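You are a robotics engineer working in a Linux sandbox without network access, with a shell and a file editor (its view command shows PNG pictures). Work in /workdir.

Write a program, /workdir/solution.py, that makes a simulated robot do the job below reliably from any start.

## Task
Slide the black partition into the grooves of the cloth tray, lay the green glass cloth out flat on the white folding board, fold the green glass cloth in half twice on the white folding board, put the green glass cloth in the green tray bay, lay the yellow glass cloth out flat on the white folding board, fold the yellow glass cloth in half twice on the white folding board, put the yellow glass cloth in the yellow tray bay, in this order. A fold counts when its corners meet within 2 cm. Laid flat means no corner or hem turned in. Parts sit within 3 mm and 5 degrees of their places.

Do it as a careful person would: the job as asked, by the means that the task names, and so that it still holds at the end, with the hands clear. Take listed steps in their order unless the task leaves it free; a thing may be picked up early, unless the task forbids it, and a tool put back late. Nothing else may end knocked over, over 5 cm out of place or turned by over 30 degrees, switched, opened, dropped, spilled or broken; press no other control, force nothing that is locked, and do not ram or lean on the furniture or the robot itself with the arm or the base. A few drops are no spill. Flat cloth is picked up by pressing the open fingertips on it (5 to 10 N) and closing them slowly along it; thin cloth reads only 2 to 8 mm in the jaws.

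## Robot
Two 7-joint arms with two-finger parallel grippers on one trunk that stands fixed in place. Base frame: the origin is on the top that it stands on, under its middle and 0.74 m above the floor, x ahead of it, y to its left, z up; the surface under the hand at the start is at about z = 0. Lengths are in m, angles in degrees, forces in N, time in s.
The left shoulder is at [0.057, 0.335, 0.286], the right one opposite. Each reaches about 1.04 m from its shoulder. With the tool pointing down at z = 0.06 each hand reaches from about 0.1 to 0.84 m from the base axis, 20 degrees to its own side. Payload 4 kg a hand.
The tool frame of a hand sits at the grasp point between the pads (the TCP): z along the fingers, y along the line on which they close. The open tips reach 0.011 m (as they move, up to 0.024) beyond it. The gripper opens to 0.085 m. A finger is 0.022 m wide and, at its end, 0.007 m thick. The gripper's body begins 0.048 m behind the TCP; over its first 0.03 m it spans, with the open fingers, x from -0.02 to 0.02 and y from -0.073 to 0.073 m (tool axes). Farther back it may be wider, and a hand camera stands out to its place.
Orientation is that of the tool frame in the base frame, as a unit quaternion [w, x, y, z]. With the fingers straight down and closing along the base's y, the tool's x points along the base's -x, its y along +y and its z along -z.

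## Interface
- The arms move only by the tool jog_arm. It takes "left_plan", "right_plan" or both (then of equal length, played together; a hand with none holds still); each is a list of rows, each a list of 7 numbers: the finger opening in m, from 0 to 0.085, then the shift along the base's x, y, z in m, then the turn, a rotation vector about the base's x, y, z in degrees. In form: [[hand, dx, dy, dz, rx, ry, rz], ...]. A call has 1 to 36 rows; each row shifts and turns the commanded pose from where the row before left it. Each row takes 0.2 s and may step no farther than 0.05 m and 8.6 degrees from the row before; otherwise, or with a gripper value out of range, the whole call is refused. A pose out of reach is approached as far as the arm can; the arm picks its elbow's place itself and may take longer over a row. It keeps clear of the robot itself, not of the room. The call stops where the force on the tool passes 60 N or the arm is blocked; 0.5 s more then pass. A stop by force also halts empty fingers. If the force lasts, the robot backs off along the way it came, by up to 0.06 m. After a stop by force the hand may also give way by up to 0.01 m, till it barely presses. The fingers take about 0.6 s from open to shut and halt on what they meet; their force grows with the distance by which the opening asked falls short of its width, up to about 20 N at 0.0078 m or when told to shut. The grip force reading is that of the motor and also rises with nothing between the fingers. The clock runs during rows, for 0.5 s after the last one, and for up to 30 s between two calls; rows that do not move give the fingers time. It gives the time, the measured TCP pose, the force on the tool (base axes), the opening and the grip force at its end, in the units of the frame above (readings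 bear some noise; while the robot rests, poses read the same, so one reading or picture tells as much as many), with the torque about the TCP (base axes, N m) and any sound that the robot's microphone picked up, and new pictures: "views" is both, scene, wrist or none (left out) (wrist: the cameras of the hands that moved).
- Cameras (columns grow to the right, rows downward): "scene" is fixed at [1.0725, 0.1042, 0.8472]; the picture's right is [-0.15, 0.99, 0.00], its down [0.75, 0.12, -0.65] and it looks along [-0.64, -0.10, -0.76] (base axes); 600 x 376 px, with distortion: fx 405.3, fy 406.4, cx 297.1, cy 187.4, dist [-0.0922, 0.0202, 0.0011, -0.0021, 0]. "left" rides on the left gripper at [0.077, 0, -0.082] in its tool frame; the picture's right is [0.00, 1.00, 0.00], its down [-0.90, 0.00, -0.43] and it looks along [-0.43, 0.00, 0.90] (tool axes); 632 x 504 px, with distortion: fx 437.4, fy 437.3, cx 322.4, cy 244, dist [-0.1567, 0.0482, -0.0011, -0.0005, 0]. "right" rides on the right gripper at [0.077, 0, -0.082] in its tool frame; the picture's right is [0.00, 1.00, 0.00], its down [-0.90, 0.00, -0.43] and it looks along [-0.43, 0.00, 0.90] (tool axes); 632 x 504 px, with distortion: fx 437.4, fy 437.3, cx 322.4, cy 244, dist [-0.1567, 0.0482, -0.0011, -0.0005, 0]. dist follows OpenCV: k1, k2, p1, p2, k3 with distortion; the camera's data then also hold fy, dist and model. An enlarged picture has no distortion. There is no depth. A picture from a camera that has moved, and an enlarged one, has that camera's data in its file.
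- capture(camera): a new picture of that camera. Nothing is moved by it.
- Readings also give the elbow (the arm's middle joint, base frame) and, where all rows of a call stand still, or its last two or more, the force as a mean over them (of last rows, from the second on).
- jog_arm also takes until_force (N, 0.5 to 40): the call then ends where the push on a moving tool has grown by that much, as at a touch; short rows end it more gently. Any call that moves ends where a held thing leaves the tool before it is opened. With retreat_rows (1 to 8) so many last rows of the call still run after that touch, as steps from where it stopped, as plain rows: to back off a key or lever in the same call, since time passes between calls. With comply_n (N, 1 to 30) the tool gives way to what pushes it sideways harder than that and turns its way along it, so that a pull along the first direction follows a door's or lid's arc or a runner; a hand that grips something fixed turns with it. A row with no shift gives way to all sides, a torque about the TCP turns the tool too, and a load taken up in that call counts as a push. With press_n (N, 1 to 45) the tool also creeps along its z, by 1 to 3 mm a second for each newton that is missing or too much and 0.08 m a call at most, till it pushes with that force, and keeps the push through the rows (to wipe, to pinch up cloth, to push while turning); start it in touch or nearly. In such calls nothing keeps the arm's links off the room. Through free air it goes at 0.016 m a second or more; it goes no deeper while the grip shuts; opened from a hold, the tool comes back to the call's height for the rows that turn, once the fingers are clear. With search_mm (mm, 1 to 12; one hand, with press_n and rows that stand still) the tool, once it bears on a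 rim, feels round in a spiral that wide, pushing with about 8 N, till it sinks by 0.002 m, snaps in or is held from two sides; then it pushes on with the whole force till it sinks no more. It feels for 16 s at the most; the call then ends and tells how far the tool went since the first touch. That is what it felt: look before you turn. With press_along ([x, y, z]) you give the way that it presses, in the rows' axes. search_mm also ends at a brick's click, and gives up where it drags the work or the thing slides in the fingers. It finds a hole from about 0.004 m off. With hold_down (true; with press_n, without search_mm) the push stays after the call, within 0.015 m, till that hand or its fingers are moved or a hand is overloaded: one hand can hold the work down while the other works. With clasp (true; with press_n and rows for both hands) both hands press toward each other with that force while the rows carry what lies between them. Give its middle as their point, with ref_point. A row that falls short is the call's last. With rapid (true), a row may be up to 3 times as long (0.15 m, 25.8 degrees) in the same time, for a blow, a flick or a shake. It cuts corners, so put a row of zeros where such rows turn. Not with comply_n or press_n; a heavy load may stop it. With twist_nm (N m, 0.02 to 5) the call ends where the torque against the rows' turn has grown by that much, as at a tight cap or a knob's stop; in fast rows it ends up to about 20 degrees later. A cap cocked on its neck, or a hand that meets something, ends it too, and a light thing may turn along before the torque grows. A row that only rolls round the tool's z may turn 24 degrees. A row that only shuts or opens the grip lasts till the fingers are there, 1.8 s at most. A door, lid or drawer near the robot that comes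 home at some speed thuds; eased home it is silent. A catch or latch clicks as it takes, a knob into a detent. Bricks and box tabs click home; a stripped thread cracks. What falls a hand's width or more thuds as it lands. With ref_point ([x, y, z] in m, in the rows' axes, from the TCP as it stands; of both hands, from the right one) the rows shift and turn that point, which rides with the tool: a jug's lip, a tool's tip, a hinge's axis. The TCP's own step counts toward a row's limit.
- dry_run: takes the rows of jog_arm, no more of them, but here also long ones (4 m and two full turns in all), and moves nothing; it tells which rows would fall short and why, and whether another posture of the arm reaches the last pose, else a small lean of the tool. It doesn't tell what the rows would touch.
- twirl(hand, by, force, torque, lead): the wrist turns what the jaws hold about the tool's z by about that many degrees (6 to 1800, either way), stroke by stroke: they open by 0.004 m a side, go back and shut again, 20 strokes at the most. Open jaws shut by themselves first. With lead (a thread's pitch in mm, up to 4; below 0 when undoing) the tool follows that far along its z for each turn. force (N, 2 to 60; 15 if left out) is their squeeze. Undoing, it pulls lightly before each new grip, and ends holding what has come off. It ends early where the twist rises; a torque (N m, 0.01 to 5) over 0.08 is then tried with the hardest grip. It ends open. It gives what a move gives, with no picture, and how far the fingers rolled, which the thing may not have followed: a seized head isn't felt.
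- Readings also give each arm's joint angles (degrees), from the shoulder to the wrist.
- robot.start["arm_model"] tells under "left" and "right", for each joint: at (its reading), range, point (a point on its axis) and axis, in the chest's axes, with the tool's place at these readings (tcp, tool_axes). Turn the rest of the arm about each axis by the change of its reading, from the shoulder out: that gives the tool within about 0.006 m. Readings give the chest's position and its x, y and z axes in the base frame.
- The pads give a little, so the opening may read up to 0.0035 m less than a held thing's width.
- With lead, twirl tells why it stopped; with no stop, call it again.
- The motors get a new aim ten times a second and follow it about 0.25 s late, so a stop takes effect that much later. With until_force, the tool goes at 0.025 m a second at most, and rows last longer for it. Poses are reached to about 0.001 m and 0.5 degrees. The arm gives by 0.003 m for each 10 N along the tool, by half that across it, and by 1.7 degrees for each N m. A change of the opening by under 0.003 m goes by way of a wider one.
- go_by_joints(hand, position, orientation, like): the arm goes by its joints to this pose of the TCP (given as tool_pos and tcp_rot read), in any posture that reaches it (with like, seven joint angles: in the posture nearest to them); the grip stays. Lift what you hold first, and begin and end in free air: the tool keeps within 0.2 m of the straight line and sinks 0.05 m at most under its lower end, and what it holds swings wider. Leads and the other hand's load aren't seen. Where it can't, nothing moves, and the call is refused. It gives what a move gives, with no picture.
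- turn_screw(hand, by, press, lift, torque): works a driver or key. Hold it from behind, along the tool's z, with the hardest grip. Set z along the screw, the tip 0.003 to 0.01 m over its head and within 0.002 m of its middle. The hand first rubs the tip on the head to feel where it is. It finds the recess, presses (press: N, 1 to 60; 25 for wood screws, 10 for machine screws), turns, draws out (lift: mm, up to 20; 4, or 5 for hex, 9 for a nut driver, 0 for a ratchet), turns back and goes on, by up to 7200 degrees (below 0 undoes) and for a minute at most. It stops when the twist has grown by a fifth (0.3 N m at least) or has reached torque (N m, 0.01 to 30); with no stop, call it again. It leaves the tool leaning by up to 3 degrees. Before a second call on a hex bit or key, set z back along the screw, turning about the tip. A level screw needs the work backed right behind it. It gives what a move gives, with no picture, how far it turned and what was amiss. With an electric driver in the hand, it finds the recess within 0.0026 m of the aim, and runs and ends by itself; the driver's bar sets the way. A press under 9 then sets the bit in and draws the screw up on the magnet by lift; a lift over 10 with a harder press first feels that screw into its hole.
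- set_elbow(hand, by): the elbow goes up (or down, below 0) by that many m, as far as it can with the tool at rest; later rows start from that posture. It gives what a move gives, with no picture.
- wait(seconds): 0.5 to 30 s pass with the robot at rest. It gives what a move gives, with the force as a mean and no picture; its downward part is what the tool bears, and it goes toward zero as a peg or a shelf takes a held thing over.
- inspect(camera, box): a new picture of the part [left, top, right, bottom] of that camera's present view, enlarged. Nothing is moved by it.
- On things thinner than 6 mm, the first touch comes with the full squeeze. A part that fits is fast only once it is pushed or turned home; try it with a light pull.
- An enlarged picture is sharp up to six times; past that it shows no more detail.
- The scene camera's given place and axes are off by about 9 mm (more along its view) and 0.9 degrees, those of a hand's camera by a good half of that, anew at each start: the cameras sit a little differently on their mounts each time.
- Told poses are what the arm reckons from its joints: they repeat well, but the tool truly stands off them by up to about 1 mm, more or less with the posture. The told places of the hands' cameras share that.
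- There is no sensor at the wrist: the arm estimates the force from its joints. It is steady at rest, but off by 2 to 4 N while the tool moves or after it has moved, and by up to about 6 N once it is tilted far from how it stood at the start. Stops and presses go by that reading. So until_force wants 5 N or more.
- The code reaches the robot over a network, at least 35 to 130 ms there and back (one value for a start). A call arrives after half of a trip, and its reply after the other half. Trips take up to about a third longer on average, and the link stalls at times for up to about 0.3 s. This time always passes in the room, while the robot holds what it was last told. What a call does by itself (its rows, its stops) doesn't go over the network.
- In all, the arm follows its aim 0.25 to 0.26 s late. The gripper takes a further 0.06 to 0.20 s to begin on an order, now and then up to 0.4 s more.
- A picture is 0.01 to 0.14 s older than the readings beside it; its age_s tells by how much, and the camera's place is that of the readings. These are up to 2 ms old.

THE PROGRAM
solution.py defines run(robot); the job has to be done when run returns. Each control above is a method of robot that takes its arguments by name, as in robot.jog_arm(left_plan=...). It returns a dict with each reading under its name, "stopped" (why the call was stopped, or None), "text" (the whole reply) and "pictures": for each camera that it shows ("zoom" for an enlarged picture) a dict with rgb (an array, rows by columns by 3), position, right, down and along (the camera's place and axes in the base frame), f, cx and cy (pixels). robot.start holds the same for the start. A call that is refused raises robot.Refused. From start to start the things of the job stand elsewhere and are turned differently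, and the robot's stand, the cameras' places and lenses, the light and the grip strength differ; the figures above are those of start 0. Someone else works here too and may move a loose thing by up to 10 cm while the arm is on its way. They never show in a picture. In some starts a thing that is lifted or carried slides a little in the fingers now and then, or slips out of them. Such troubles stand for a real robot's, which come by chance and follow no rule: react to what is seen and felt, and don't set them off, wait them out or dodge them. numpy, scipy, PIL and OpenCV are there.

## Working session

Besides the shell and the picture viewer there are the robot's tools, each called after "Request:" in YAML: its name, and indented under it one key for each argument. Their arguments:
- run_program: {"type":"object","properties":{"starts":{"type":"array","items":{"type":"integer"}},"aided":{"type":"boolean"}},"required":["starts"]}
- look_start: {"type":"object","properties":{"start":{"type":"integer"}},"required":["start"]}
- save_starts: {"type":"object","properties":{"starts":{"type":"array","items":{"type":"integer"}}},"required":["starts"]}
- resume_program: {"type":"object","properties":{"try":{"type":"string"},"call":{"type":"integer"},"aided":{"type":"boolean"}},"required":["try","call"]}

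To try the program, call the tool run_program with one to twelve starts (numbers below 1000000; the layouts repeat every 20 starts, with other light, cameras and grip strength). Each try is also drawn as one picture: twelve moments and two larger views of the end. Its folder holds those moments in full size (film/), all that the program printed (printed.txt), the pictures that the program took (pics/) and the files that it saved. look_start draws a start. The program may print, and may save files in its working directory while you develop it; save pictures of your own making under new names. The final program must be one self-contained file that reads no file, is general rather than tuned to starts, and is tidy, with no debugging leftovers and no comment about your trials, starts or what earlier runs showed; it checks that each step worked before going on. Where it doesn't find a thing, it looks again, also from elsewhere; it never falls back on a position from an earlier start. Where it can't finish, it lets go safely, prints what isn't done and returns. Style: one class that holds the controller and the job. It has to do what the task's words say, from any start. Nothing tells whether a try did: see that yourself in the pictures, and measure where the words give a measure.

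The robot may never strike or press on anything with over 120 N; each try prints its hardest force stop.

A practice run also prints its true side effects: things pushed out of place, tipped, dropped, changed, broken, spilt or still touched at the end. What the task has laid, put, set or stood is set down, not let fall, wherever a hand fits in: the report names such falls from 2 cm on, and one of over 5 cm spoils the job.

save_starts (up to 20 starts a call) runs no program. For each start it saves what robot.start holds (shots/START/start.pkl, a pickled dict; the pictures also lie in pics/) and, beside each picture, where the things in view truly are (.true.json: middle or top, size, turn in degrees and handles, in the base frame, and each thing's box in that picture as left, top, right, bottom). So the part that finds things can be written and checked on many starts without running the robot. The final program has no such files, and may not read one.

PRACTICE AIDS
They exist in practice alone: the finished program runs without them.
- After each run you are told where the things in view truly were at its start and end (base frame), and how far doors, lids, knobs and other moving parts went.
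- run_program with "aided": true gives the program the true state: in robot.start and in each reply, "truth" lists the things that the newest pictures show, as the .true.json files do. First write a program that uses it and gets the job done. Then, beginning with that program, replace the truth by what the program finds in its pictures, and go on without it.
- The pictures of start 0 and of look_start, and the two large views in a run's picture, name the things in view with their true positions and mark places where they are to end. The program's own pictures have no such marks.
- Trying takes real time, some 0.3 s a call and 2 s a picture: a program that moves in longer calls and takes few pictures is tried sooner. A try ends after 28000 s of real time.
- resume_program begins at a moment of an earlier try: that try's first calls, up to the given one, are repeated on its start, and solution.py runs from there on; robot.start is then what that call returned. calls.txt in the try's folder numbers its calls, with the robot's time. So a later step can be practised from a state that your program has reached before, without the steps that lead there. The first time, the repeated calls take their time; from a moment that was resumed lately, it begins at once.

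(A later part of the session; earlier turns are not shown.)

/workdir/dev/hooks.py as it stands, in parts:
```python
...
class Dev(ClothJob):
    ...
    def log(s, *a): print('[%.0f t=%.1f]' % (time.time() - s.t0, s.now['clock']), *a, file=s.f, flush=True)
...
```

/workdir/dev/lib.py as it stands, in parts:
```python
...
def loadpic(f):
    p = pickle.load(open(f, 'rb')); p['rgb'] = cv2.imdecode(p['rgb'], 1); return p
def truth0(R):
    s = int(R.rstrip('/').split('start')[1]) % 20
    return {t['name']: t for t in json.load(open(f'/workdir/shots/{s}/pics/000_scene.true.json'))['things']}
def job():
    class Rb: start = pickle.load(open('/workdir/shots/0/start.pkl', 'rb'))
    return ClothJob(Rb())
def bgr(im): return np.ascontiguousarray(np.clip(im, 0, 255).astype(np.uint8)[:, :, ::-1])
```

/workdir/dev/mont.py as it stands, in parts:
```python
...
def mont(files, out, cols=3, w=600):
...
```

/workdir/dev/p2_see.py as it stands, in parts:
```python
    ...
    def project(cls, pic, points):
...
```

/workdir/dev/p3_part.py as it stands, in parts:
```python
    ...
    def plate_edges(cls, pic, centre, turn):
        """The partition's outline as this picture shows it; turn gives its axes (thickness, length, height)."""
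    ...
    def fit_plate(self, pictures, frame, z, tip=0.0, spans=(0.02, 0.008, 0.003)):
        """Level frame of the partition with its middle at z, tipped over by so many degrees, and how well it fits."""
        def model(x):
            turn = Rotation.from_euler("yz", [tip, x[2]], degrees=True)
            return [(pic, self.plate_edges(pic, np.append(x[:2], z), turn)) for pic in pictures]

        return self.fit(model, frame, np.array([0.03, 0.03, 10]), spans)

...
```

```bash
cd /workdir; ls; ls dev runs; wc -l dev/p*.py dev/hooks.py; cat dev/p0_head.py dev/p1_motion.py
```

```text
__pycache__
dev
pics
runs
shots
solution.py
start0
dev:
base.py
build.sh
cal_test.py
e1.py
e2.py
e3.py
e4.py
e5.py
e6.py
e7.py
e8.py
hooks.py
kin.py
last.sh
lib.py
mont.py
p0_head.py
p1_motion.py
p2_see.py
p3_part.py
t.py
vis.py

runs:
002_start25
003_start0
004_start0
005_start0
006_start0
007_start0
008_start0
009_start0
010_start0
010_start11
010_start14
010_start2
011_start0
011_start1
011_start11
011_start13
011_start16
011_start19
011_start5
011_start6
012_start0
012_start11
012_start5
012_start6
   93 dev/p0_head.py
  106 dev/p1_motion.py
  221 dev/p2_see.py
  114 dev/p3_part.py
   29 dev/hooks.py
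  563 total
"""Fits the partition into the cloth tray, then lays out, folds and stores two glass cloths."""
import cv2
import numpy as np
from scipy.optimize import least_squares
from scipy.spatial.transform import Rotation

HANDS = ("left", "right")
SIDE = {"left": 1, "right": -1}
OTHER = {"left": "right", "right": "left"}
UP = np.array([0.0, 0.0, 1.0])
FINGERS_DOWN = Rotation.from_quat([0, 1, 0, 0])

OPEN = 0.085                                  # widest opening of the jaws
CAMERA = np.array([0.077, 0.0, -0.082])       # a hand's camera in its tool frame
WRIST = 0.3095                                # from the wrist's centre to the TCP
REACH = 0.705                                 # farthest that the wrist is sent from its shoulder
YAW_RANGE = (-5.0, 275.0)                     # turns that suit the left wrist; mirrored for the right
GIVE = 0.0003                                 # m for each N along the tool

BOARD = (0.346, 0.356, 0.005)                 # size along its x and y, height of its top
TRAY = (0.38, 0.2, 0.036)
TRAY_FLOOR, TRAY_WALL = 0.004, 0.004
BAY_OFFSET = 0.094                            # from the grooves to the middle of a bay
LABEL = (0.16, 0.17)                          # the coloured floor of a bay
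PARTITION = (0.003, 0.19, 0.06)
TABLE = (0.05, 0.85, -0.6, 0.75)              # where things are looked for: x from, to, y from, to


class ClothJob:
    """The two-arm controller, its picture processing and the job."""

    def __init__(self, robot):
        self.robot = robot
        self.now = robot.start
        self.grip = {h: float(np.clip(self.now[h + "_opening"], 0, OPEN)) for h in HANDS}
        self.pressed = {h: 0.0 for h in HANDS}
        self.mount = {h: np.zeros(6) for h in HANDS}
        self.shoulder = {h: np.add(self.now["chest position"], robot.start["arm_model"][h]["point"][1]) for h in HANDS}
        self.board = self.tray = self.stand = None

    # ---------------------------------------------------------------- geometry

    @staticmethod
    def unit(v):
        return np.asarray(v, float) / max(np.linalg.norm(v), 1e-9)

    @staticmethod
    def way(degrees):
        """Level unit vector with this heading."""
        return np.array([np.cos(np.radians(degrees)), np.sin(np.radians(degrees))])

    @staticmethod
    def heading(v):
        return float(np.degrees(np.arctan2(v[1], v[0])))

    @staticmethod
    def wrap(degrees, period=360.0):
        return (degrees + period / 2) % period - period / 2

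    @classmethod
    def at(cls, frame, x, y, z=None):
        """Base position of a point given in a level frame (x, y, heading)."""
        xy = np.array(frame[:2]) + x * cls.way(frame[2]) + y * cls.way(frame[2] + 90)
        return xy if z is None else np.append(xy, z)

    @classmethod
    def within(cls, frame, points):
        """Level base positions expressed in a frame (x, y, heading)."""
        d = np.asarray(points)[..., :2] - frame[:2]
        return np.stack([d @ cls.way(frame[2]), d @ cls.way(frame[2] + 90)], -1)

    @staticmethod
    def pose(position, yaw, lean=(0.0, 0.0)):
        """A tool pose: position, turn about the vertical, and the degrees by which the fingers lean to x and y."""
        return np.array([*position, yaw, *lean], float)

    @staticmethod
    def attitude(pose):
        lean = Rotation.from_rotvec([pose[5], -pose[4], 0], degrees=True)
        return lean * Rotation.from_euler("z", pose[3], degrees=True) * FINGERS_DOWN

    @classmethod
    def as_pose(cls, position, attitude, rough_yaw):
        along = attitude.apply(UP)
        lean = cls.unit(along[:2]) * np.degrees(np.arctan2(np.hypot(*along[:2]), -along[2]))
        upright = Rotation.from_rotvec([lean[1], -lean[0], 0], degrees=True).inv() * attitude
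        return cls.pose(position, rough_yaw + cls.wrap(cls.heading(upright.apply([-1, 0, 0])) - rough_yaw), lean)

    @staticmethod
    def tip_length(opening):
        """How far the fingertips reach beyond the TCP."""
        return 0.0248 - 1.9 * opening ** 2

    # ---------------------------------------------------------------- moving

    def where(self, hand):
        """The measured pose, its yaw unwound by the reading of the last joint."""
        w, x, y, z = self.now[hand + "_tcp_rot"]
        rough = SIDE[hand] * (135 - self.now[hand + "_joint angles"][6])
        return self.as_pose(self.now[hand + "_tool_pos"], Rotation.from_quat([x, y, z, w]), rough)

    def force(self, hand):
        return np.array(self.now[hand + "_ft_force"], float)

    def holds(self, hand):
        return self.grip[hand] == 0 and self.now[hand + "_opening"] > 0.0005

    def yaws(self, hand, yaw, period=180.0):
        """The yaws that this wrist can take and that equal this one but for whole periods."""
        options = self.wrap(yaw, period) + period * np.arange(-3, 4)
        return [y for y in options if YAW_RANGE[0] <= SIDE[hand] * y <= YAW_RANGE[1]]

    def stretch(self, hand, pose):
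        """Distance from the shoulder to the wrist at this pose."""
        return np.linalg.norm(pose[:3] - WRIST * self.attitude(pose).apply(UP) - self.shoulder[hand])

    def in_reach(self, hand, pose, way=None):
        """This pose, leaned (away from the shoulder, or along a given line) as far as the reach demands."""
        outward = self.unit(pose[:2] - self.shoulder[hand][:2])
        way = outward if way is None else way * np.sign(way @ outward + 1e-9)
        pose = pose.copy()
        while self.stretch(hand, pose) > REACH and np.hypot(*pose[4:]) < 50:
            pose[4:] += way
        return pose

    def jog(self, plans, **options):
        """Plays rows of any number; tells whether all of them ran."""
        for first in range(0, len(next(iter(plans.values()))), 36):
            rows = {h + "_plan": np.array(plan[first:first + 36], float).tolist() for h, plan in plans.items()}
            self.now = self.robot.jog_arm(**rows, **options)
            if self.now["stopped"]:
                return False
        return True

    def move(self, routes, step=0.045, turn=8.0, rest=0, **options):
        """Takes one or both hands through their lists of poses, in step with each other."""
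        last = {h: self.where(h) for h in routes}
        for h in routes:
            last[h][:3] += GIVE * self.pressed[h] * self.attitude(last[h]).apply(UP)
            self.pressed[h] = 0.0
        plans = {h: [] for h in routes}
        for goals in zip(*routes.values()):
            legs = {h: goal - last[h] for h, goal in zip(routes, goals)}
            count = max(max(np.linalg.norm(d[:3]) / step, (abs(d[3]) + np.hypot(*d[4:])) / turn) for d in legs.values())
            count = max(1, int(np.ceil(count)))
            for h, leg in legs.items():
                for _ in range(count):
                    goal = last[h] + leg / count
                    roll = (self.attitude(goal) * self.attitude(last[h]).inv()).as_rotvec(degrees=True)
                    plans[h].append([self.grip[h], *leg[:3] / count, *roll])
                    last[h] = goal
        for h in routes:
            plans[h] += [[self.grip[h]] + [0] * 6] * rest
        return self.jog(plans, **options)

    def travel(self, goals, height=0.16, rest=1):
        """Brings empty hands to these poses, quickly and clear of all that is on the table."""
        routes = {}
        for h, goal in goals.items():
            rise, over = self.where(h), goal.copy()
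            rise[2], over[2] = max(rise[2], height), max(over[2], height)
            routes[h] = [self.in_reach(h, rise), self.in_reach(h, over), goal]
        for k in (2, 0):
            if all(np.allclose(r[k], r[1] if k else self.where(h), atol=1e-3) for h, r in routes.items()):
                routes = {h: r[:k] + r[k + 1:] for h, r in routes.items()}
        if not self.move(routes, step=0.07, turn=15.0, rest=rest, rapid=True):
            self.move({h: [goal] for h, goal in goals.items()}, rest=rest)

    def set_grip(self, hands, opening, rows=2):
        for h in hands:
            self.grip[h] = opening
        self.jog({h: [[opening] + [0] * 6] * rows for h in hands})

    def shifted(self, hand, by):
        """The present pose, shifted."""
        pose = self.where(hand)
        pose[:3] += by
        return pose

    def rest_pose(self, hand):
        return self.pose((0.36, SIDE[hand] * 0.42, 0.26), SIDE[hand] * 90)

    def park(self, *hands):
        """Takes hands aside; an elbow that has swung inward or sunk is put right there."""
        self.travel({h: self.rest_pose(h) for h in hands}, rest=0)
        for h in hands:
            elbow = self.now[h + "_elbow"]
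            if SIDE[h] * elbow[1] < 0.27 or elbow[2] < 0.58 or abs(self.where(h)[3] - SIDE[h] * 90) > 10:
                self.straighten(h)

    def straighten(self, hand):
        pose = self.rest_pose(hand)
        x, y, z, w = self.attitude(pose).as_quat()
        like = [-45, 15, -45, 112, 12, 60, 80]
        try:
            self.now = self.robot.go_by_joints(hand=hand, position=pose[:3].tolist(), orientation=[w, x, y, z], like=like)
        except self.robot.Refused:
            self.now = self.robot.set_elbow(hand=hand, by=0.2)
```

```bash
cd /workdir; cat dev/p2_see.py
```

```text
    # ---------------------------------------------------------------- pictures

    @staticmethod
    def axes(pic):
        return np.stack([pic["right"], pic["down"], pic["along"]], 1)

    @classmethod
    def remounted(cls, pic, error):
        """The picture with its told place and axes corrected by the error of the camera's mount."""
        u, _, v = np.linalg.svd(pic["told"][1])
        axes = u @ v @ Rotation.from_rotvec(error[3:]).as_matrix()
        return dict(pic, position=pic["told"][0] + u @ v @ error[:3], right=axes[:, 0], down=axes[:, 1], along=axes[:, 2])

    def picture(self, camera):
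        pic = dict(self.robot.capture(camera=camera)["pictures"][camera], camera=camera)
        if camera == "scene":
            return pic
        pic.update(told=(pic["position"], self.axes(pic)), opening=self.now[camera + "_opening"])
        return self.remounted(pic, self.mount[camera])

    def view_pose(self, hand, target, height, yaw, slant=15.0):
        """Where the hand has to be for its camera, at this height, to see the target slanting down."""
        camera = np.append(target[:2] - self.way(yaw) * height * np.tan(np.radians(slant)), height)
        upright = self.pose((0, 0, 0), yaw)
        return self.in_reach(hand, self.pose(camera - self.attitude(upright).apply(CAMERA), yaw))

    def view(self, hand, target, height, yaw, slant=15.0):
        self.grip[hand] = OPEN
        self.travel({hand: self.view_pose(hand, target, height, yaw, slant)}, rest=2)
        return self.picture(hand)

    def survey(self):
        """Pictures of the table: by the scene camera, then by the hands' cameras from several places."""
        yield self.picture("scene")
        for hand, spots in (("left", ((0.5, 0.15), (0.5, 0.42), (0.3, 0.2))), ("right", ((0.5, -0.2), (0.3, -0.2)))):
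            self.park(OTHER[hand])
            for spot in spots:
                yield self.view(hand, np.array(spot), 0.44, SIDE[hand] * 90)

    def search(self, finder, name):
        for pic in self.survey():
            found = finder(pic)
            if found is not None:
                return found
        raise RuntimeError("the %s was not found" % name)

    @classmethod
    def project(cls, pic, points):
        local = (np.asarray(points, float) - pic["position"]) @ cls.axes(pic)
        x, y = np.moveaxis(local[..., :2] / np.maximum(local[..., 2:], 1e-6), -1, 0)
        k1, k2, p1, p2, k3 = pic["dist"]
        r2 = np.minimum(x * x + y * y, 2.0)
        gain = 1 + r2 * (k1 + r2 * (k2 + r2 * k3))
        u = x * gain + 2 * p1 * x * y + p2 * (r2 + 2 * x * x)
        v = y * gain + p1 * (r2 + 2 * y * y) + 2 * p2 * x * y
        return np.stack([pic["cx"] + pic["f"] * u, pic["cy"] + pic["fy"] * v], -1).astype(np.float32)

    @staticmethod
    def unhidden(pic, pixels):
        """Which pixels lie in the picture and are not covered by the camera's own fingers."""
        u, v = pixels[..., 0], pixels[..., 1]
        rows, columns = pic["rgb"].shape[:2]
        inside = (u > 2) & (u < columns - 3) & (v > 2) & (v < rows - 3)
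        if pic["camera"] == "scene":
            return inside
        beyond_tips = v < pic["cy"] + (0.12 if pic["opening"] > 0.08 else 0.03) * pic["f"]
        return inside & (beyond_tips | (np.abs(u - pic["cx"]) < (3.9 * pic["opening"] - 0.06) * pic["f"]))

    @classmethod
    def top_view(cls, pic, box, z, cell):
        """The picture as a map of the level z (rows along x, columns along y), and which cells it shows."""
        x, y = np.meshgrid(np.arange(box[0], box[1], cell), np.arange(box[2], box[3], cell), indexing="ij")
        pixels = cls.project(pic, np.stack([x, y, np.full_like(x, z)], -1))
        return cv2.remap(pic["rgb"], pixels, None, cv2.INTER_LINEAR).astype(np.float32), cls.unhidden(pic, pixels)

    @staticmethod
    def coloured(image, colour):
        """Mask of the green or the yellow parts of an image."""
        red, green, blue = np.moveaxis(np.log(cv2.GaussianBlur(image, (0, 0), 0.8) + 8), -1, 0)
        tint = green - (red + blue) / 2
        if colour == "green":
            return (tint > 0.11) & (green > red + 0.07) & (green > blue - 0.03) & (green > 3.6)
        return (tint > 0.14) & (red > blue + 0.55) & (red > green - 0.03) & (red > 3.9)

    @classmethod
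    def rectangles(cls, mask, box, cell, clean):
        """For each patch of a map: its frame (y along the longer side), length, width and how well it fills them."""
        mask = cv2.morphologyEx(mask.astype(np.uint8), cv2.MORPH_OPEN, np.ones((int(clean / cell) | 1,) * 2))
        for contour in cv2.findContours(mask, cv2.RETR_EXTERNAL, cv2.CHAIN_APPROX_SIMPLE)[0]:
            corners = cv2.boxPoints(cv2.minAreaRect(contour))[:, ::-1] * cell + [box[0], box[2]]
            short, long = sorted((corners[1] - corners[0], corners[2] - corners[1]), key=np.linalg.norm)
            length, width = np.linalg.norm(long), np.linalg.norm(short)
            frame = np.array([*corners.mean(0), cls.wrap(cls.heading(long) - 90, 180)])
            yield frame, length, width, cv2.contourArea(contour) * cell ** 2 / max(length * width, 1e-9)

    def spot_board(self, pic):
        image, shown = self.top_view(pic, TABLE, BOARD[2], 0.004)
        white = image.min(2) * shown
        for share in (0.7, 0.8, 0.6):
            for frame, length, width, fill in self.rectangles(white > share * np.percentile(white, 96), TABLE, 0.004, 0.06):
                if 0.32 < width and length < 0.39 and fill > 0.85:
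                    return np.array([*frame[:2], self.wrap(frame[2], 90)])
        return None

    def spot_tray(self, pic):
        """The tray's frame; its x points to the green bay."""
        image, shown = self.top_view(pic, TABLE, TRAY_FLOOR, 0.003)
        labels = [[frame for frame, length, width, fill in self.rectangles(self.coloured(image, c) & shown, TABLE, 0.003, 0.009)
                   if 0.1 < width and length < 0.19 and fill > 0.82] for c in ("green", "yellow")]
        for green in labels[0]:
            for yellow in labels[1]:
                apart = green[:2] - yellow[:2]
                if abs(np.linalg.norm(apart) - 2 * BAY_OFFSET) < 0.03:
                    return np.array([*(green[:2] + yellow[:2]) / 2, self.heading(apart)])
        return None

    def spot_partition(self, pic, z=PARTITION[2] / 2):
        image, shown = self.top_view(pic, TABLE, z, 0.002)
        red, blue = image[..., 0], image[..., 2]
        table = shown & (blue > 1.2 * red)
        if not table.any():
            return None
        dark = shown & (blue < 0.62 * np.median(blue[table])) & (blue < 1.25 * red + 2) & (blue > 0.6 * image[..., 1])
        dark = cv2.morphologyEx(dark.astype(np.uint8), cv2.MORPH_CLOSE, np.ones((3, 3)))
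        found = [(abs(length - PARTITION[1]), tuple(frame)) for frame, length, width, fill in self.rectangles(dark, TABLE, 0.002, 0.006)
                 if 0.16 < length < 0.27 and width < 0.11 and fill > 0.5]
        return np.array(min(found)[1]) if found else None

    # ---------------------------------------------------------------- fitting outlines

    @staticmethod
    def contrast(pic, kind):
        """An image in which a thing of this kind is brighter than what surrounds it."""
        red, green, blue = np.moveaxis(pic["rgb"].astype(np.float32), -1, 0)
        return {"white": red, "label": green - np.minimum(red, blue), "black": -100 * np.log(blue + 30)}[kind]

    @classmethod
    def level_edges(cls, frame, size, z, kind, offset=0.0):
        """The edges of a level rectangle, each as (one end, other end, way out, kind of contrast)."""
        corners = [cls.at(frame, offset + sx * size[0] / 2, sy * size[1] / 2, z) for sx, sy in ((1, -1), (1, 1), (-1, 1), (-1, -1))]
        return [(corners[k], corners[(k + 1) % 4], np.append(cls.way(frame[2] + 90 * k), 0), kind) for k in range(4)]

    @classmethod
    def edge_rays(cls, pic, edge, span):
        """Rays (in the camera's axes) to where the picture shows this edge, at most span from where it should be."""
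        a, b, out, kind = edge
        spots = a + np.linspace(0.06, 0.94, 25)[:, None] * (b - a)
        offsets = np.arange(-span, span + 1e-9, 0.00025)
        pixels = cls.project(pic, spots[:, None] + offsets[:, None] * out)
        profile = cv2.remap(cls.contrast(pic, kind), pixels, None, cv2.INTER_LINEAR)
        slope = -4 * np.gradient(cv2.GaussianBlur(profile, (0, 0), 2.5, sigmaY=0.01), axis=1)
        shown = cls.unhidden(pic, pixels)
        peak, row = (slope * shown).argmax(1), np.arange(len(spots))
        k = np.clip(peak, 4, len(offsets) - 5)
        good = (k == peak) & (slope[row, k] > 5) & shown[row, k - 4] & shown[row, k + 4]
        before, top, after = (slope[row, k + d] for d in (-1, 0, 1))
        found = offsets[k] + 0.000125 * (before - after) / np.minimum(before - 2 * top + after, -1e-9)
        return ((spots + found[:, None] * out)[good] - pic["position"]) @ cls.axes(pic)

    @classmethod
    def fit(cls, model, guess, spread, spans):
        """Fits numbers so that the edges lie on the pictures; model(numbers) lists (picture, edges).

        Gives the numbers and the share of the expected edge points that agree with them."""
        numbers = guess = np.array(guess, float)

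        def misses(x):
            rows = []
            for (pic, edges), found in zip(model(x), rays):
                for (a, b, _, _), ray in zip(edges, found):
                    normal = cls.unit(np.cross(a - pic["position"], b - a))
                    rows.append(ray @ cls.axes(pic).T @ normal / 0.0004)
            return np.concatenate(rows + [2 * (x - guess) / spread])

        for span in spans:
            rays = [[cls.edge_rays(pic, edge, span) for edge in edges] for pic, edges in model(numbers)]
            result = least_squares(misses, numbers, x_scale=spread, loss="cauchy" if span < 0.01 else "soft_l1", max_nfev=25)
            numbers = result.x
        expected = sum(cls.unhidden(pic, cls.project(pic, a + np.linspace(0.06, 0.94, 25)[:, None] * (b - a))).sum()
                       for pic, edges in model(numbers) for a, b, _, _ in edges)
        return numbers, np.sum(np.abs(result.fun[:-len(guess)]) < 3) / max(expected, 20)

    @classmethod
    def tray_edges(cls, frame, label=LABEL, rim=True):
        edges = [e for side in (1, -1) for e in cls.level_edges(frame, label, TRAY_FLOOR, "label", side * BAY_OFFSET)]
        return edges + cls.level_edges(frame, TRAY, TRAY[2], "white") if rim else edges

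    def calibrate(self):
        """Finds the board and the tray, and from several views of them the errors of the hands' camera mounts."""
        self.park(*HANDS)
        board, tray = self.search(self.spot_board, "folding board"), self.search(self.spot_tray, "cloth tray")
        self.park(*HANDS)
        of_board, of_tray = [], []
        for hand in ("right", "left"):
            s = SIDE[hand]
            for x, y, height, yaw in ((-0.02, 0.1, 0.4, 90), (-0.04, -0.02, 0.36, 10), (-0.07, 0.16, 0.27, 10),
                                      (-0.12, 0.13, 0.26, 180), (-0.12, -0.05, 0.3, 180)):
                of_board.append(self.view(hand, self.at(board, x, s * y), height, s * yaw))
            if hand == "right":
                self.park(hand)
        for x, y, yaw in ((0.06, 0.04, 180), (-0.04, -0.04, 180), (0, 0.02, 90)):
            of_tray.append(self.view("left", self.at(tray, x, y), 0.3, yaw, 12))
        self.adjust(self.refine(board, of_board, self.spot_board), self.refine(tray, of_tray, self.spot_tray), of_board, of_tray)

    @staticmethod
    def refine(frame, pictures, finder):
        return next((found for found in map(finder, pictures) if found is not None), frame)

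    def adjust(self, board, tray, of_board, of_tray):
        def model(x):
            seen = [self.remounted(p, x[:6] if p["camera"] == "left" else x[6:12]) for p in of_board + of_tray]
            edges = [self.level_edges(x[12:15], x[18:20], BOARD[2], "white")] * len(of_board)
            return list(zip(seen, edges + [self.tray_edges(x[15:18], x[20:22], rim=False)] * len(of_tray)))

        guess = [0] * 12 + [*board, *tray, *BOARD[:2], *LABEL]
        spread = np.array(([0.004] * 3 + [0.008] * 3) * 2 + [0.05, 0.05, 10] * 2 + [0.003] * 4)
        x, share = self.fit(model, guess, spread, (0.02, 0.01, 0.004, 0.002))
        if share < 0.5:
            raise RuntimeError("the board and the tray could not be measured")
        self.mount, self.board, self.tray = {"left": x[:6], "right": x[6:12]}, x[12:15], x[15:18]
```

```bash
cd /workdir; cat dev/p3_part.py dev/hooks.py dev/e8.py dev/build.sh dev/lib.py dev/mont.py dev/last.sh
```

```text
    # ---------------------------------------------------------------- the partition

    @classmethod
    def plate_edges(cls, pic, centre, turn):
        """The partition's outline as this picture shows it; turn gives its axes (thickness, length, height)."""
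        normal, along, up = turn.as_matrix().T
        facing = np.sign((pic["position"] - centre) @ normal) * normal * PARTITION[0] / 2
        edges = []
        for out, reach, run in ((up, 2, along), (-up, 2, along), (along, 1, up), (-along, 1, up)):
            middle = centre + out * PARTITION[reach] / 2
            middle = middle - facing * np.sign((pic["position"] - middle) @ out)
            half = run * PARTITION[3 - reach] / 2
            edges.append((middle - half, middle + half, out, "black"))
        return edges

    def fit_plate(self, pictures, frame, z, tip=0.0, spans=(0.02, 0.008, 0.003)):
        """Level frame of the partition with its middle at z, tipped over by so many degrees, and how well it fits."""
        def model(x):
            turn = Rotation.from_euler("yz", [tip, x[2]], degrees=True)
            return [(pic, self.plate_edges(pic, np.append(x[:2], z), turn)) for pic in pictures]

        return self.fit(model, frame, np.array([0.03, 0.03, 10]), spans)

    def face_views(self, frame):
        """Two pictures of the partition's face."""
        yaw = min(self.yaws("left", frame[2]), key=lambda y: abs(y - 170))
        return [self.view("left", self.at(frame, 0, y), 0.26, yaw, slant) for y, slant in ((0.03, 28), (-0.03, 20))]

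    def find_partition(self):
        """The frame of the standing partition."""
        beside_board = np.append(self.at(self.board, -BOARD[0] / 2 - 0.04, 0), self.board[2])
        guess = self.spot_partition(self.view("left", beside_board[:2], 0.36, 180, 20))
        pictures = self.survey()
        while True:
            if guess is not None:
                self.park("right")
                views = self.face_views(guess)
                frame, share = self.fit_plate(views, self.refine(guess, views, self.spot_partition), PARTITION[2] / 2)
                if share > 0.55:
                    return frame
            pic = next(pictures, None)
            if pic is None:
                raise RuntimeError("the partition was not found standing")
            guess = self.spot_partition(pic)

    def take_partition(self, frame):
        """Draws the standing partition up out of its stand; gives its middle and axes in the tool frame."""
        yaw = min(self.yaws("left", frame[2] + 90), key=lambda y: abs(y - 90))
        self.grip["left"] = 0.05
        self.travel({"left": self.pose(self.at(frame, 0.03, 0, 0.12), yaw)}, rest=2)
        again, share = self.fit_plate([self.picture("left")], frame, PARTITION[2] / 2, spans=(0.004,))
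        if share < 0.3 or np.linalg.norm(self.within(frame, again)[0]) > 0.004:
            return None
        self.move({"left": [self.pose(self.at(frame, 0, 0, 0.092), yaw)]}, rest=1)
        if self.move({"left": [self.pose(self.at(frame, 0, 0, 0.053), yaw)]}, until_force=8):
            self.set_grip(["left"], 0.0, 4)
        tool = self.where("left")
        if self.holds("left"):
            self.move({"left": [self.shifted("left", 0.065 * UP)]}, step=0.015)
        if not self.holds("left"):
            self.set_grip(["left"], 0.05)
            return None
        inverse = self.attitude(tool).inv()
        return (inverse.apply(self.at(frame, 0, 0, PARTITION[2] / 2) - tool[:3]) * [1, 0, 1],
                inverse * Rotation.from_euler("z", tool[3] - 90, degrees=True))

    def check_hold(self, hold):
        """Shows the held partition to the right camera; gives how it sits in the fingers now."""
        yaw = self.board[2] + 90
        self.move({"left": [self.pose(self.at(self.board, 0.0, 0.03, 0.12), yaw)]}, step=0.035)
        tool = self.where("left")
        centre, turn = tool[:3] + self.attitude(tool).apply(hold[0]), self.attitude(tool) * hold[1]
        self.grip["right"] = OPEN
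        lens = self.at(self.board, -0.26, 0.0, 0.27)
        watch = self.pose((0, 0, 0), self.board[2] - 5, 28 * self.way(self.board[2]))
        watch[:3] = lens - self.attitude(watch).apply(CAMERA)
        self.travel({"right": watch}, rest=2)
        pic = self.picture("right")
        self.park("right")

        def slid(x):
            return centre + turn.apply([0, x[0], x[1]]), turn * Rotation.from_euler("x", x[2], degrees=True)

        x, share = self.fit(lambda x: [(pic, self.plate_edges(pic, *slid(x)))], np.zeros(3), np.array([0.02, 0.02, 15]), (0.02, 0.008, 0.003))
        self.log("hold", x, share)
        if share < 0.4 or (np.hypot(*x[:2]) < 0.002 and abs(x[2]) < 1):
            return hold
        inverse = self.attitude(tool).inv()
        return inverse.apply(slid(x)[0] - tool[:3]), inverse * slid(x)[1]

    def holding(self, hold, centre, turn):
        """The pose of the left hand that puts the partition's middle and axes there."""
        attitude = turn * hold[1].inv()
        return self.as_pose(centre - attitude.apply(hold[0]), attitude, 90)

    def slide_in(self, hold, shift):
        """Lowers the held partition into the grooves; tells whether it went home."""
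        heading = self.wrap(self.tray[2], 180)
        level = Rotation.from_euler("z", heading, degrees=True)
        frame = np.array([*self.tray[:2], heading])

        def pose(bottom):
            return self.holding(hold, self.at(frame, 0, shift, bottom + PARTITION[2] / 2), level)

        self.move({"left": [pose(TRAY[2] + 0.03)]}, step=0.035)
        self.move({"left": [pose(TRAY[2] + 0.004)]}, step=0.02, rest=1)
        self.move({"left": [pose(TRAY_FLOOR - 0.003)]}, step=0.005, until_force=10)
        short = self.where("left")[2] - pose(TRAY_FLOOR)[2]
        self.log("short", short, self.force("left"), self.now["left_torque"])
        if short < 0.002 and self.holds("left"):
            return True
        self.move({"left": [self.shifted("left", (TRAY[2] + 0.035 - short) * UP)]}, step=0.015)
        return False


import time, pickle
np.set_printoptions(precision=4, suppress=True, linewidth=220)
class Dev(ClothJob):
    def __init__(s, robot):
        super().__init__(robot); s.t0 = time.time(); s.f = open('log.txt', 'w'); s.npic = 0; s.truth = robot.start.get('truth'); s.calls = 0
    def log(s, *a): print('[%.0f t=%.1f]' % (time.time() - s.t0, s.now['clock']), *a, file=s.f, flush=True)
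    def say(s, *a): s.log(*a); print('[t=%.0f]' % s.now['clock'], *a, flush=True)
    def jog(s, plans, **kw):
        ok = super().jog(plans, **kw)
        if s.now.get('truth'): s.truth = s.now['truth']
        extra = [l for l in s.now['text'].split('\n') if not l.startswith(('left_', 'right_', 'clock', 'chest', 'left joints', 'right joints'))]
        if extra: s.log('NOTE', extra)
        s.log('  jog', len(next(iter(plans.values()))), {k: v for k, v in kw.items()}, *[(h[0], np.round(s.where(h), 3).tolist(), 'F', s.now[h + '_ft_force'], 'o', s.now[h + '_opening'], 'j7', s.now[h + '_joint angles'][6], 'el', np.round(s.now[h + '_elbow'], 2).tolist()) for h in plans])
        return ok
    def picture(s, camera):
        cap = s.robot.capture
        class R:
            def __getattr__(_, n): return getattr(real, n)
            def capture(_, camera):
                r = cap(camera=camera); s.truth = r.get('truth') or s.truth; return r
        real = s.robot; s.robot = R()
        try: pic = super().picture(camera)
        finally: s.robot = real
        s.npic += 1; s.log('  pic', s.npic, camera)
        pickle.dump(dict(pic, rgb=cv2.imencode('.png', pic['rgb'])[1], truth=s.truth, poses={h: s.where(h) for h in HANDS}, grip=dict(s.grip), clock=s.now['clock'], board=s.board, tray=s.tray), open('p%03d.pkl' % s.npic, 'wb'))
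        return pic
    def thing(s, name):
        return next((x for x in s.truth or [] if x['name'].startswith(name)), None)
def run(robot):
    s = Dev(robot)
    B = np.array(s.thing('white')['top']); T = np.array(s.thing('cloth tray')['centre']); P = np.array(s.thing('partition')['centre'])
    err = lambda f, t: np.round(np.append((f[:2] - t[:2]) * 1000, f[2]), 2)
    s.calibrate()
    f = s.find_partition()
    s.say('board', err(s.board, B), 'tray', err(s.tray, T), 'part', err(f, P))
    hold = s.take_partition(f)
    if hold is None: s.say('no hold'); return
    hold = s.check_hold(hold)
    for shift in (0, 0.0012, -0.0012):
        ok = s.slide_in(hold, shift); s.say('in', ok, shift)
        if ok: break
    s.set_grip(['left'], 0.04); s.move({'left': [s.shifted('left', 0.08 * UP)]})
    s.view('left', s.tray[:2], 0.26, 180, 25)
#!/bin/bash
cd /workdir; cat dev/p[0-9]_*.py dev/hooks.py dev/$1.py > solution.py; python3 -m py_compile solution.py; date
import pickle, glob, json, sys, os
import numpy as np, cv2
sys.path.insert(0, '/workdir/dev')
from mont import mont
np.set_printoptions(precision=4, suppress=True, linewidth=220)
exec(''.join(open(f).read() for f in sorted(glob.glob('/workdir/dev/p[0-9]_*.py'))))
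def loadpic(f):
    p = pickle.load(open(f, 'rb')); p['rgb'] = cv2.imdecode(p['rgb'], 1); return p
def truth0(R):
    s = int(R.rstrip('/').split('start')[1]) % 20
    return {t['name']: t for t in json.load(open(f'/workdir/shots/{s}/pics/000_scene.true.json'))['things']}
def job():
    class Rb: start = pickle.load(open('/workdir/shots/0/start.pkl', 'rb'))
    return ClothJob(Rb())
def bgr(im): return np.ascontiguousarray(np.clip(im, 0, 255).astype(np.uint8)[:, :, ::-1])
import sys, cv2, numpy as np
def mont(files, out, cols=3, w=600):
    ims=[]
    for f in files:
        im=cv2.imread(f) if isinstance(f,str) else f
        h=int(w*0.8); s=min(w/im.shape[1],h/im.shape[0])
        im=cv2.resize(im,None,fx=s,fy=s,interpolation=cv2.INTER_AREA if s<1 else cv2.INTER_CUBIC)
        c=np.zeros((h,w,3),np.uint8); c[:im.shape[0],:im.shape[1]]=im[:h,:w]
        if isinstance(f,str): cv2.putText(c,f.split('/')[-1][:-4],(3,16),0,0.5,(0,0,255),1)
        ims.append(c)
    while len(ims)%cols: ims.append(np.zeros_like(ims[0]))
    cv2.imwrite(out,np.vstack([np.hstack(ims[i:i+cols]) for i in range(0,len(ims),cols)]))
if __name__=='__main__':
    mont(sys.argv[3:],'/workdir/pics/m.png',int(sys.argv[1]),int(sys.argv[2]))
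#!/bin/bash
# usage: last.sh ncols width npics
cd /workdir; date; R=$(ls -d runs/* | tail -1); echo $R; tail -1 $R/calls.txt; python3 dev/mont.py $1 $2 $(ls $R/pics/*.png | tail -$3)
```

```bash
cd /workdir; tail -5 runs/012_start6/log.txt | cut -c1-260; tail -5 runs/012_start11/log.txt | cut -c1-260; ls runs/012_start6; cat > dev/t.py <<'EOF'
from lib import *
J = job(); ims = []
for R in ('runs/012_start6', 'runs/012_start11', 'runs/012_start0'):
    fs = sorted(glob.glob(R + '/p*.pkl')); T = truth0(R)
    for f in fs:
        p = loadpic(f)
        if p['camera'] == 'left' and abs(p['poses']['left'][2] - 0.12) < 0.003 and p['grip']['left'] == 0.05: break
    P = [v for k, v in T.items() if k.startswith('partition')]
    print(f, [ (k, v.get('centre')) for k, v in T.items() if k.startswith('partition')])
    fr = np.array([*P[0]['centre'][:2], 0])
    a, sh = J.fit_plate([p], fr, 0.03, spans=(0.004,)); print(a - fr, sh)
    im = bgr(p['rgb'])
    for e in J.plate_edges(p, np.append(fr[:2], .03), Rotation.identity()):
        q = J.project(p, np.array([e[0], e[1]])); cv2.line(im, tuple(q[0].astype(int).tolist()), tuple(q[1].astype(int).tolist()), (0, 0, 255), 1)
    ims.append(im)
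mont(ims, '/workdir/pics/m.png', 3, 600)
EOF
cd dev && sed -i "s#'runs/#'/workdir/runs/#g" t.py && python3 t.py
```

```text
[71 t=49.5]   pic 18 left
[71 t=49.5] board [ 0.89 -0.05 -0.07] tray [0.86 0.31 0.02] part [ 0.49  0.03 -0.03]
[73 t=52.3]   jog 10 {'rapid': True} ('l', [0.3, 0.179, 0.12, 89.838, -0.162, 0.162], 'F', [-0.4, 0.2, -0.8], 'o', 0.0505, 'j7', 30.5, 'el', [0.21, 0.35, 0.68])
[75 t=52.3]   pic 19 left
[75 t=52.3] no hold
[68 t=49.3]   pic 19 left
[69 t=49.3] board [-0.46  0.   -0.  ] tray [-0.28 -0.37  0.03] part [-0.6  -0.53 -0.19]
[71 t=52.0]   jog 9 {'rapid': True} ('l', [0.349, 0.179, 0.12, 89.676, -0.161, 0.325], 'F', [0.0, 1.1, -2.1], 'o', 0.0504, 'j7', 48.0, 'el', [0.21, 0.31, 0.68])
[72 t=52.0]   pic 20 left
[72 t=52.0] no hold
calls.txt
film
film.png
log.txt
p001.pkl
p002.pkl
p003.pkl
p004.pkl
p005.pkl
p006.pkl
p007.pkl
p008.pkl
p009.pkl
p010.pkl
p011.pkl
p012.pkl
p013.pkl
p014.pkl
p015.pkl
p016.pkl
p017.pkl
p018.pkl
p019.pkl
pics
printed.txt
solution.py
/workdir/runs/012_start6/p019.pkl [('partition', [0.27, 0.18, 0.03])]
[0.0002 0.0045 0.3267] 0.10810810810810811
/workdir/runs/012_start11/p020.pkl [('partition', [0.32, 0.18, 0.03])]
[-0.0003  0.     -0.0822] 0.11290322580645161
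/workdir/runs/012_start0/p019.pkl [('partition', [0.32, 0.13, 0.03])]
[0.0002 0.0006 0.0277] 0.509090909090909
```

View /workdir/pics/m.png

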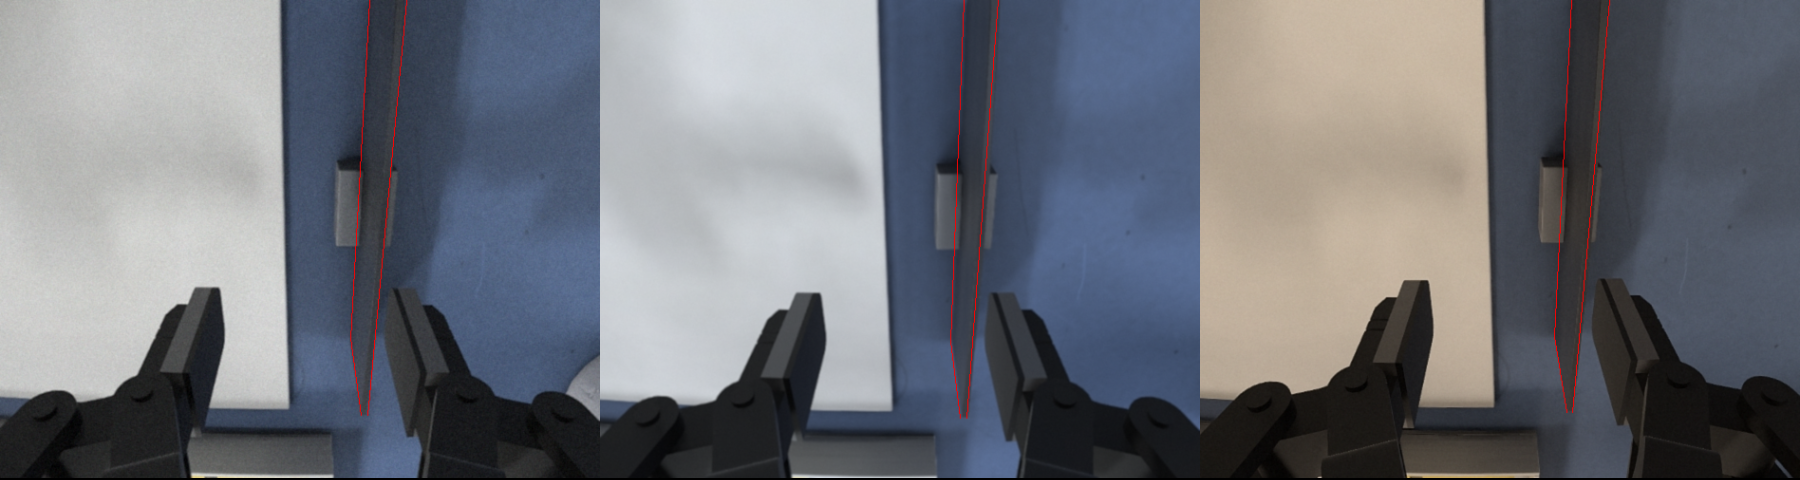

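```bash
cd /workdir; python3 - <<'EOF'
import re
s = open('dev/p2_see.py').read()
s = s.replace('''        return {"white": red, "label": green - np.minimum(red, blue), "black": -100 * np.log(blue + 30)}[kind]''',
'''        return {"white": red, "label": green - np.minimum(red, blue), "black": -100 * np.log(blue + 30),
                "grey": 100 * np.log((red + 10) / (blue + 10))}[kind]''')
open('dev/p2_see.py', 'w').write(s)
s = open('dev/p3_part.py').read()
s = s.replace('def plate_edges(cls, pic, centre, turn):', 'def plate_edges(cls, pic, centre, turn, kind="black"):').replace('middle + half, out, "black"))', 'middle + half, out, kind))')
s = s.replace('tip=0.0, spans=(0.02, 0.008, 0.003)):', 'tip=0.0, spans=(0.02, 0.008, 0.003), kind="black"):').replace('np.append(x[:2], z), turn)) for pic', 'np.append(x[:2], z), turn, kind)) for pic')
open('dev/p3_part.py', 'w').write(s)
EOF
cat > dev/t.py <<'EOF'
from lib import *
J = job(); ims = []
for R in ('012_start6', '012_start11', '012_start0', '012_start5'):
    R = '/workdir/runs/' + R
    fs = sorted(glob.glob(R + '/p*.pkl')); T = truth0(R)
    P = [v for k, v in T.items() if k.startswith('partition')]
    fr = np.array([*P[0]['centre'][:2], 0])
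    ps = [loadpic(f) for f in fs]
    for i, p in enumerate(ps):
        if p['camera'] == 'left' and abs(p['poses']['left'][2] - 0.12) < 0.003 and p['grip']['left'] == 0.05: break
    for kind in ('black', 'grey'):
        a, sh = J.fit_plate([p], fr, 0.03, spans=(0.004,), kind=kind); b, sh2 = J.fit_plate(ps[i-2:i], fr, 0.03, kind=kind); print(kind, a - fr, round(sh, 2), b - fr, round(sh2, 2))
        a, sh = J.fit_plate([p], fr + [0.01, 0, 0], 0.03, spans=(0.004,), kind=kind); print('   off', a - fr, round(sh, 2))
EOF
cd dev; python3 t.py; cd ..; ls runs/009_start0 runs/010_start0; cat dev/e6.py
```

```text
black [0.0002 0.0045 0.3267] 0.11 [ 0.0005  0.     -0.0333] 0.83
   off [ 0.0098  0.     -0.0513] 0.05
grey [ 0.0003  0.0001 -0.1126] 0.03 [-0.0002 -0.0002 -0.2888] 0.74
   off [0.01 0.   0.  ] 0.0
black [-0.0003  0.     -0.0822] 0.11 [-0.0006 -0.0005 -0.1891] 0.86
   off [ 0.0098  0.     -0.1193] 0.04
grey [0. 0. 0.] 0.0 [-0.0022 -0.0011 -0.8649] 0.54
   off [0.01 0.   0.  ] 0.0
black [0.0002 0.0006 0.0277] 0.51 [ 0.0004 -0.0005 -0.0563] 0.86
   off [ 0.0099  0.     -0.2277] 0.03
grey [0.0002 0.     0.1554] 0.09 [-0.0002 -0.0005 -0.0592] 0.75
   off [0.01 0.   0.  ] 0.0
black [ 0.0006 -0.0021 -0.1259] 0.26 [ 0.0003  0.0002 -0.0808] 0.87
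   off [ 0.0097 -0.      0.0152] 0.01
grey [0.0003 0.     0.3506] 0.03 [-0.0005  0.0003 -0.0485] 0.67
   off [0.01 0.   0.  ] 0.0
runs/009_start0:
calls.txt
film
film.png
pics
printed.txt
solution.py

runs/010_start0:
a.pkl
calls.txt
film
film.png
pics
printed.txt
solution.py
v1.pkl
def run(robot):
    s = Base(robot); s.truth = robot.start['truth']
    B = np.array(s.thing('white')['top'])
    colour, k = ('green', 1) if B[1] < 0.13 else ('yellow', 2)
    c = s.cloth(colour)
    s.path({'left': [((0.33, 0.40, 0.33), down(0))], 'right': [((c[k][0] - 0.02, c[k][1], 0.15), down(0))]})
    p = s.pic('right', 'a')
    o, im = outline(p, colour, (c[k][0] - 0.15, c[k][0] + 0.1, c[k][1] - 0.15, c[k][1] + 0.15), 0.001)
    tip, a, b = corner_near(o, c[k]); inn = unit(a + b); s.log(tip, a, b)
    yaw = heading(-inn); yaw = yaw - 360 if yaw > 15 else yaw
    s.pinch({'right': (c[k][:2] + inn * 0.022, down(yaw), 0.001)}, w=0.05)
    s.pic('right')
    x = B[0]; y = B[1]
    here = s.pos('right')
    s.path({'right': [((here[0]*0.6 + 0.2, here[1], 0.30), down((yaw - 90) / 2)), ((x - 0.02, y - 0.05, 0.40), down(-90, -20) if 0 else Rot.from_euler('x', 30, degrees=True) * down(-90)), ((x - 0.02, y + 0.06, 0.39),)]}, still=2)
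    s.pic('scene'); s.cloth(colour)
    s.path({'right': [((x - 0.02, y - 0.12, 0.22), Rot.from_euler('x', 30, degrees=True) * down(-90)), ((x - 0.02, y - 0.24, 0.05), Rot.from_euler('x', 20, degrees=True) * down(-90))]}, step=0.04)
    p = s.view('left', x - 0.15, y, 0.45, pitch=0, name='v1'); c = s.cloth(colour); s.state('right')
```

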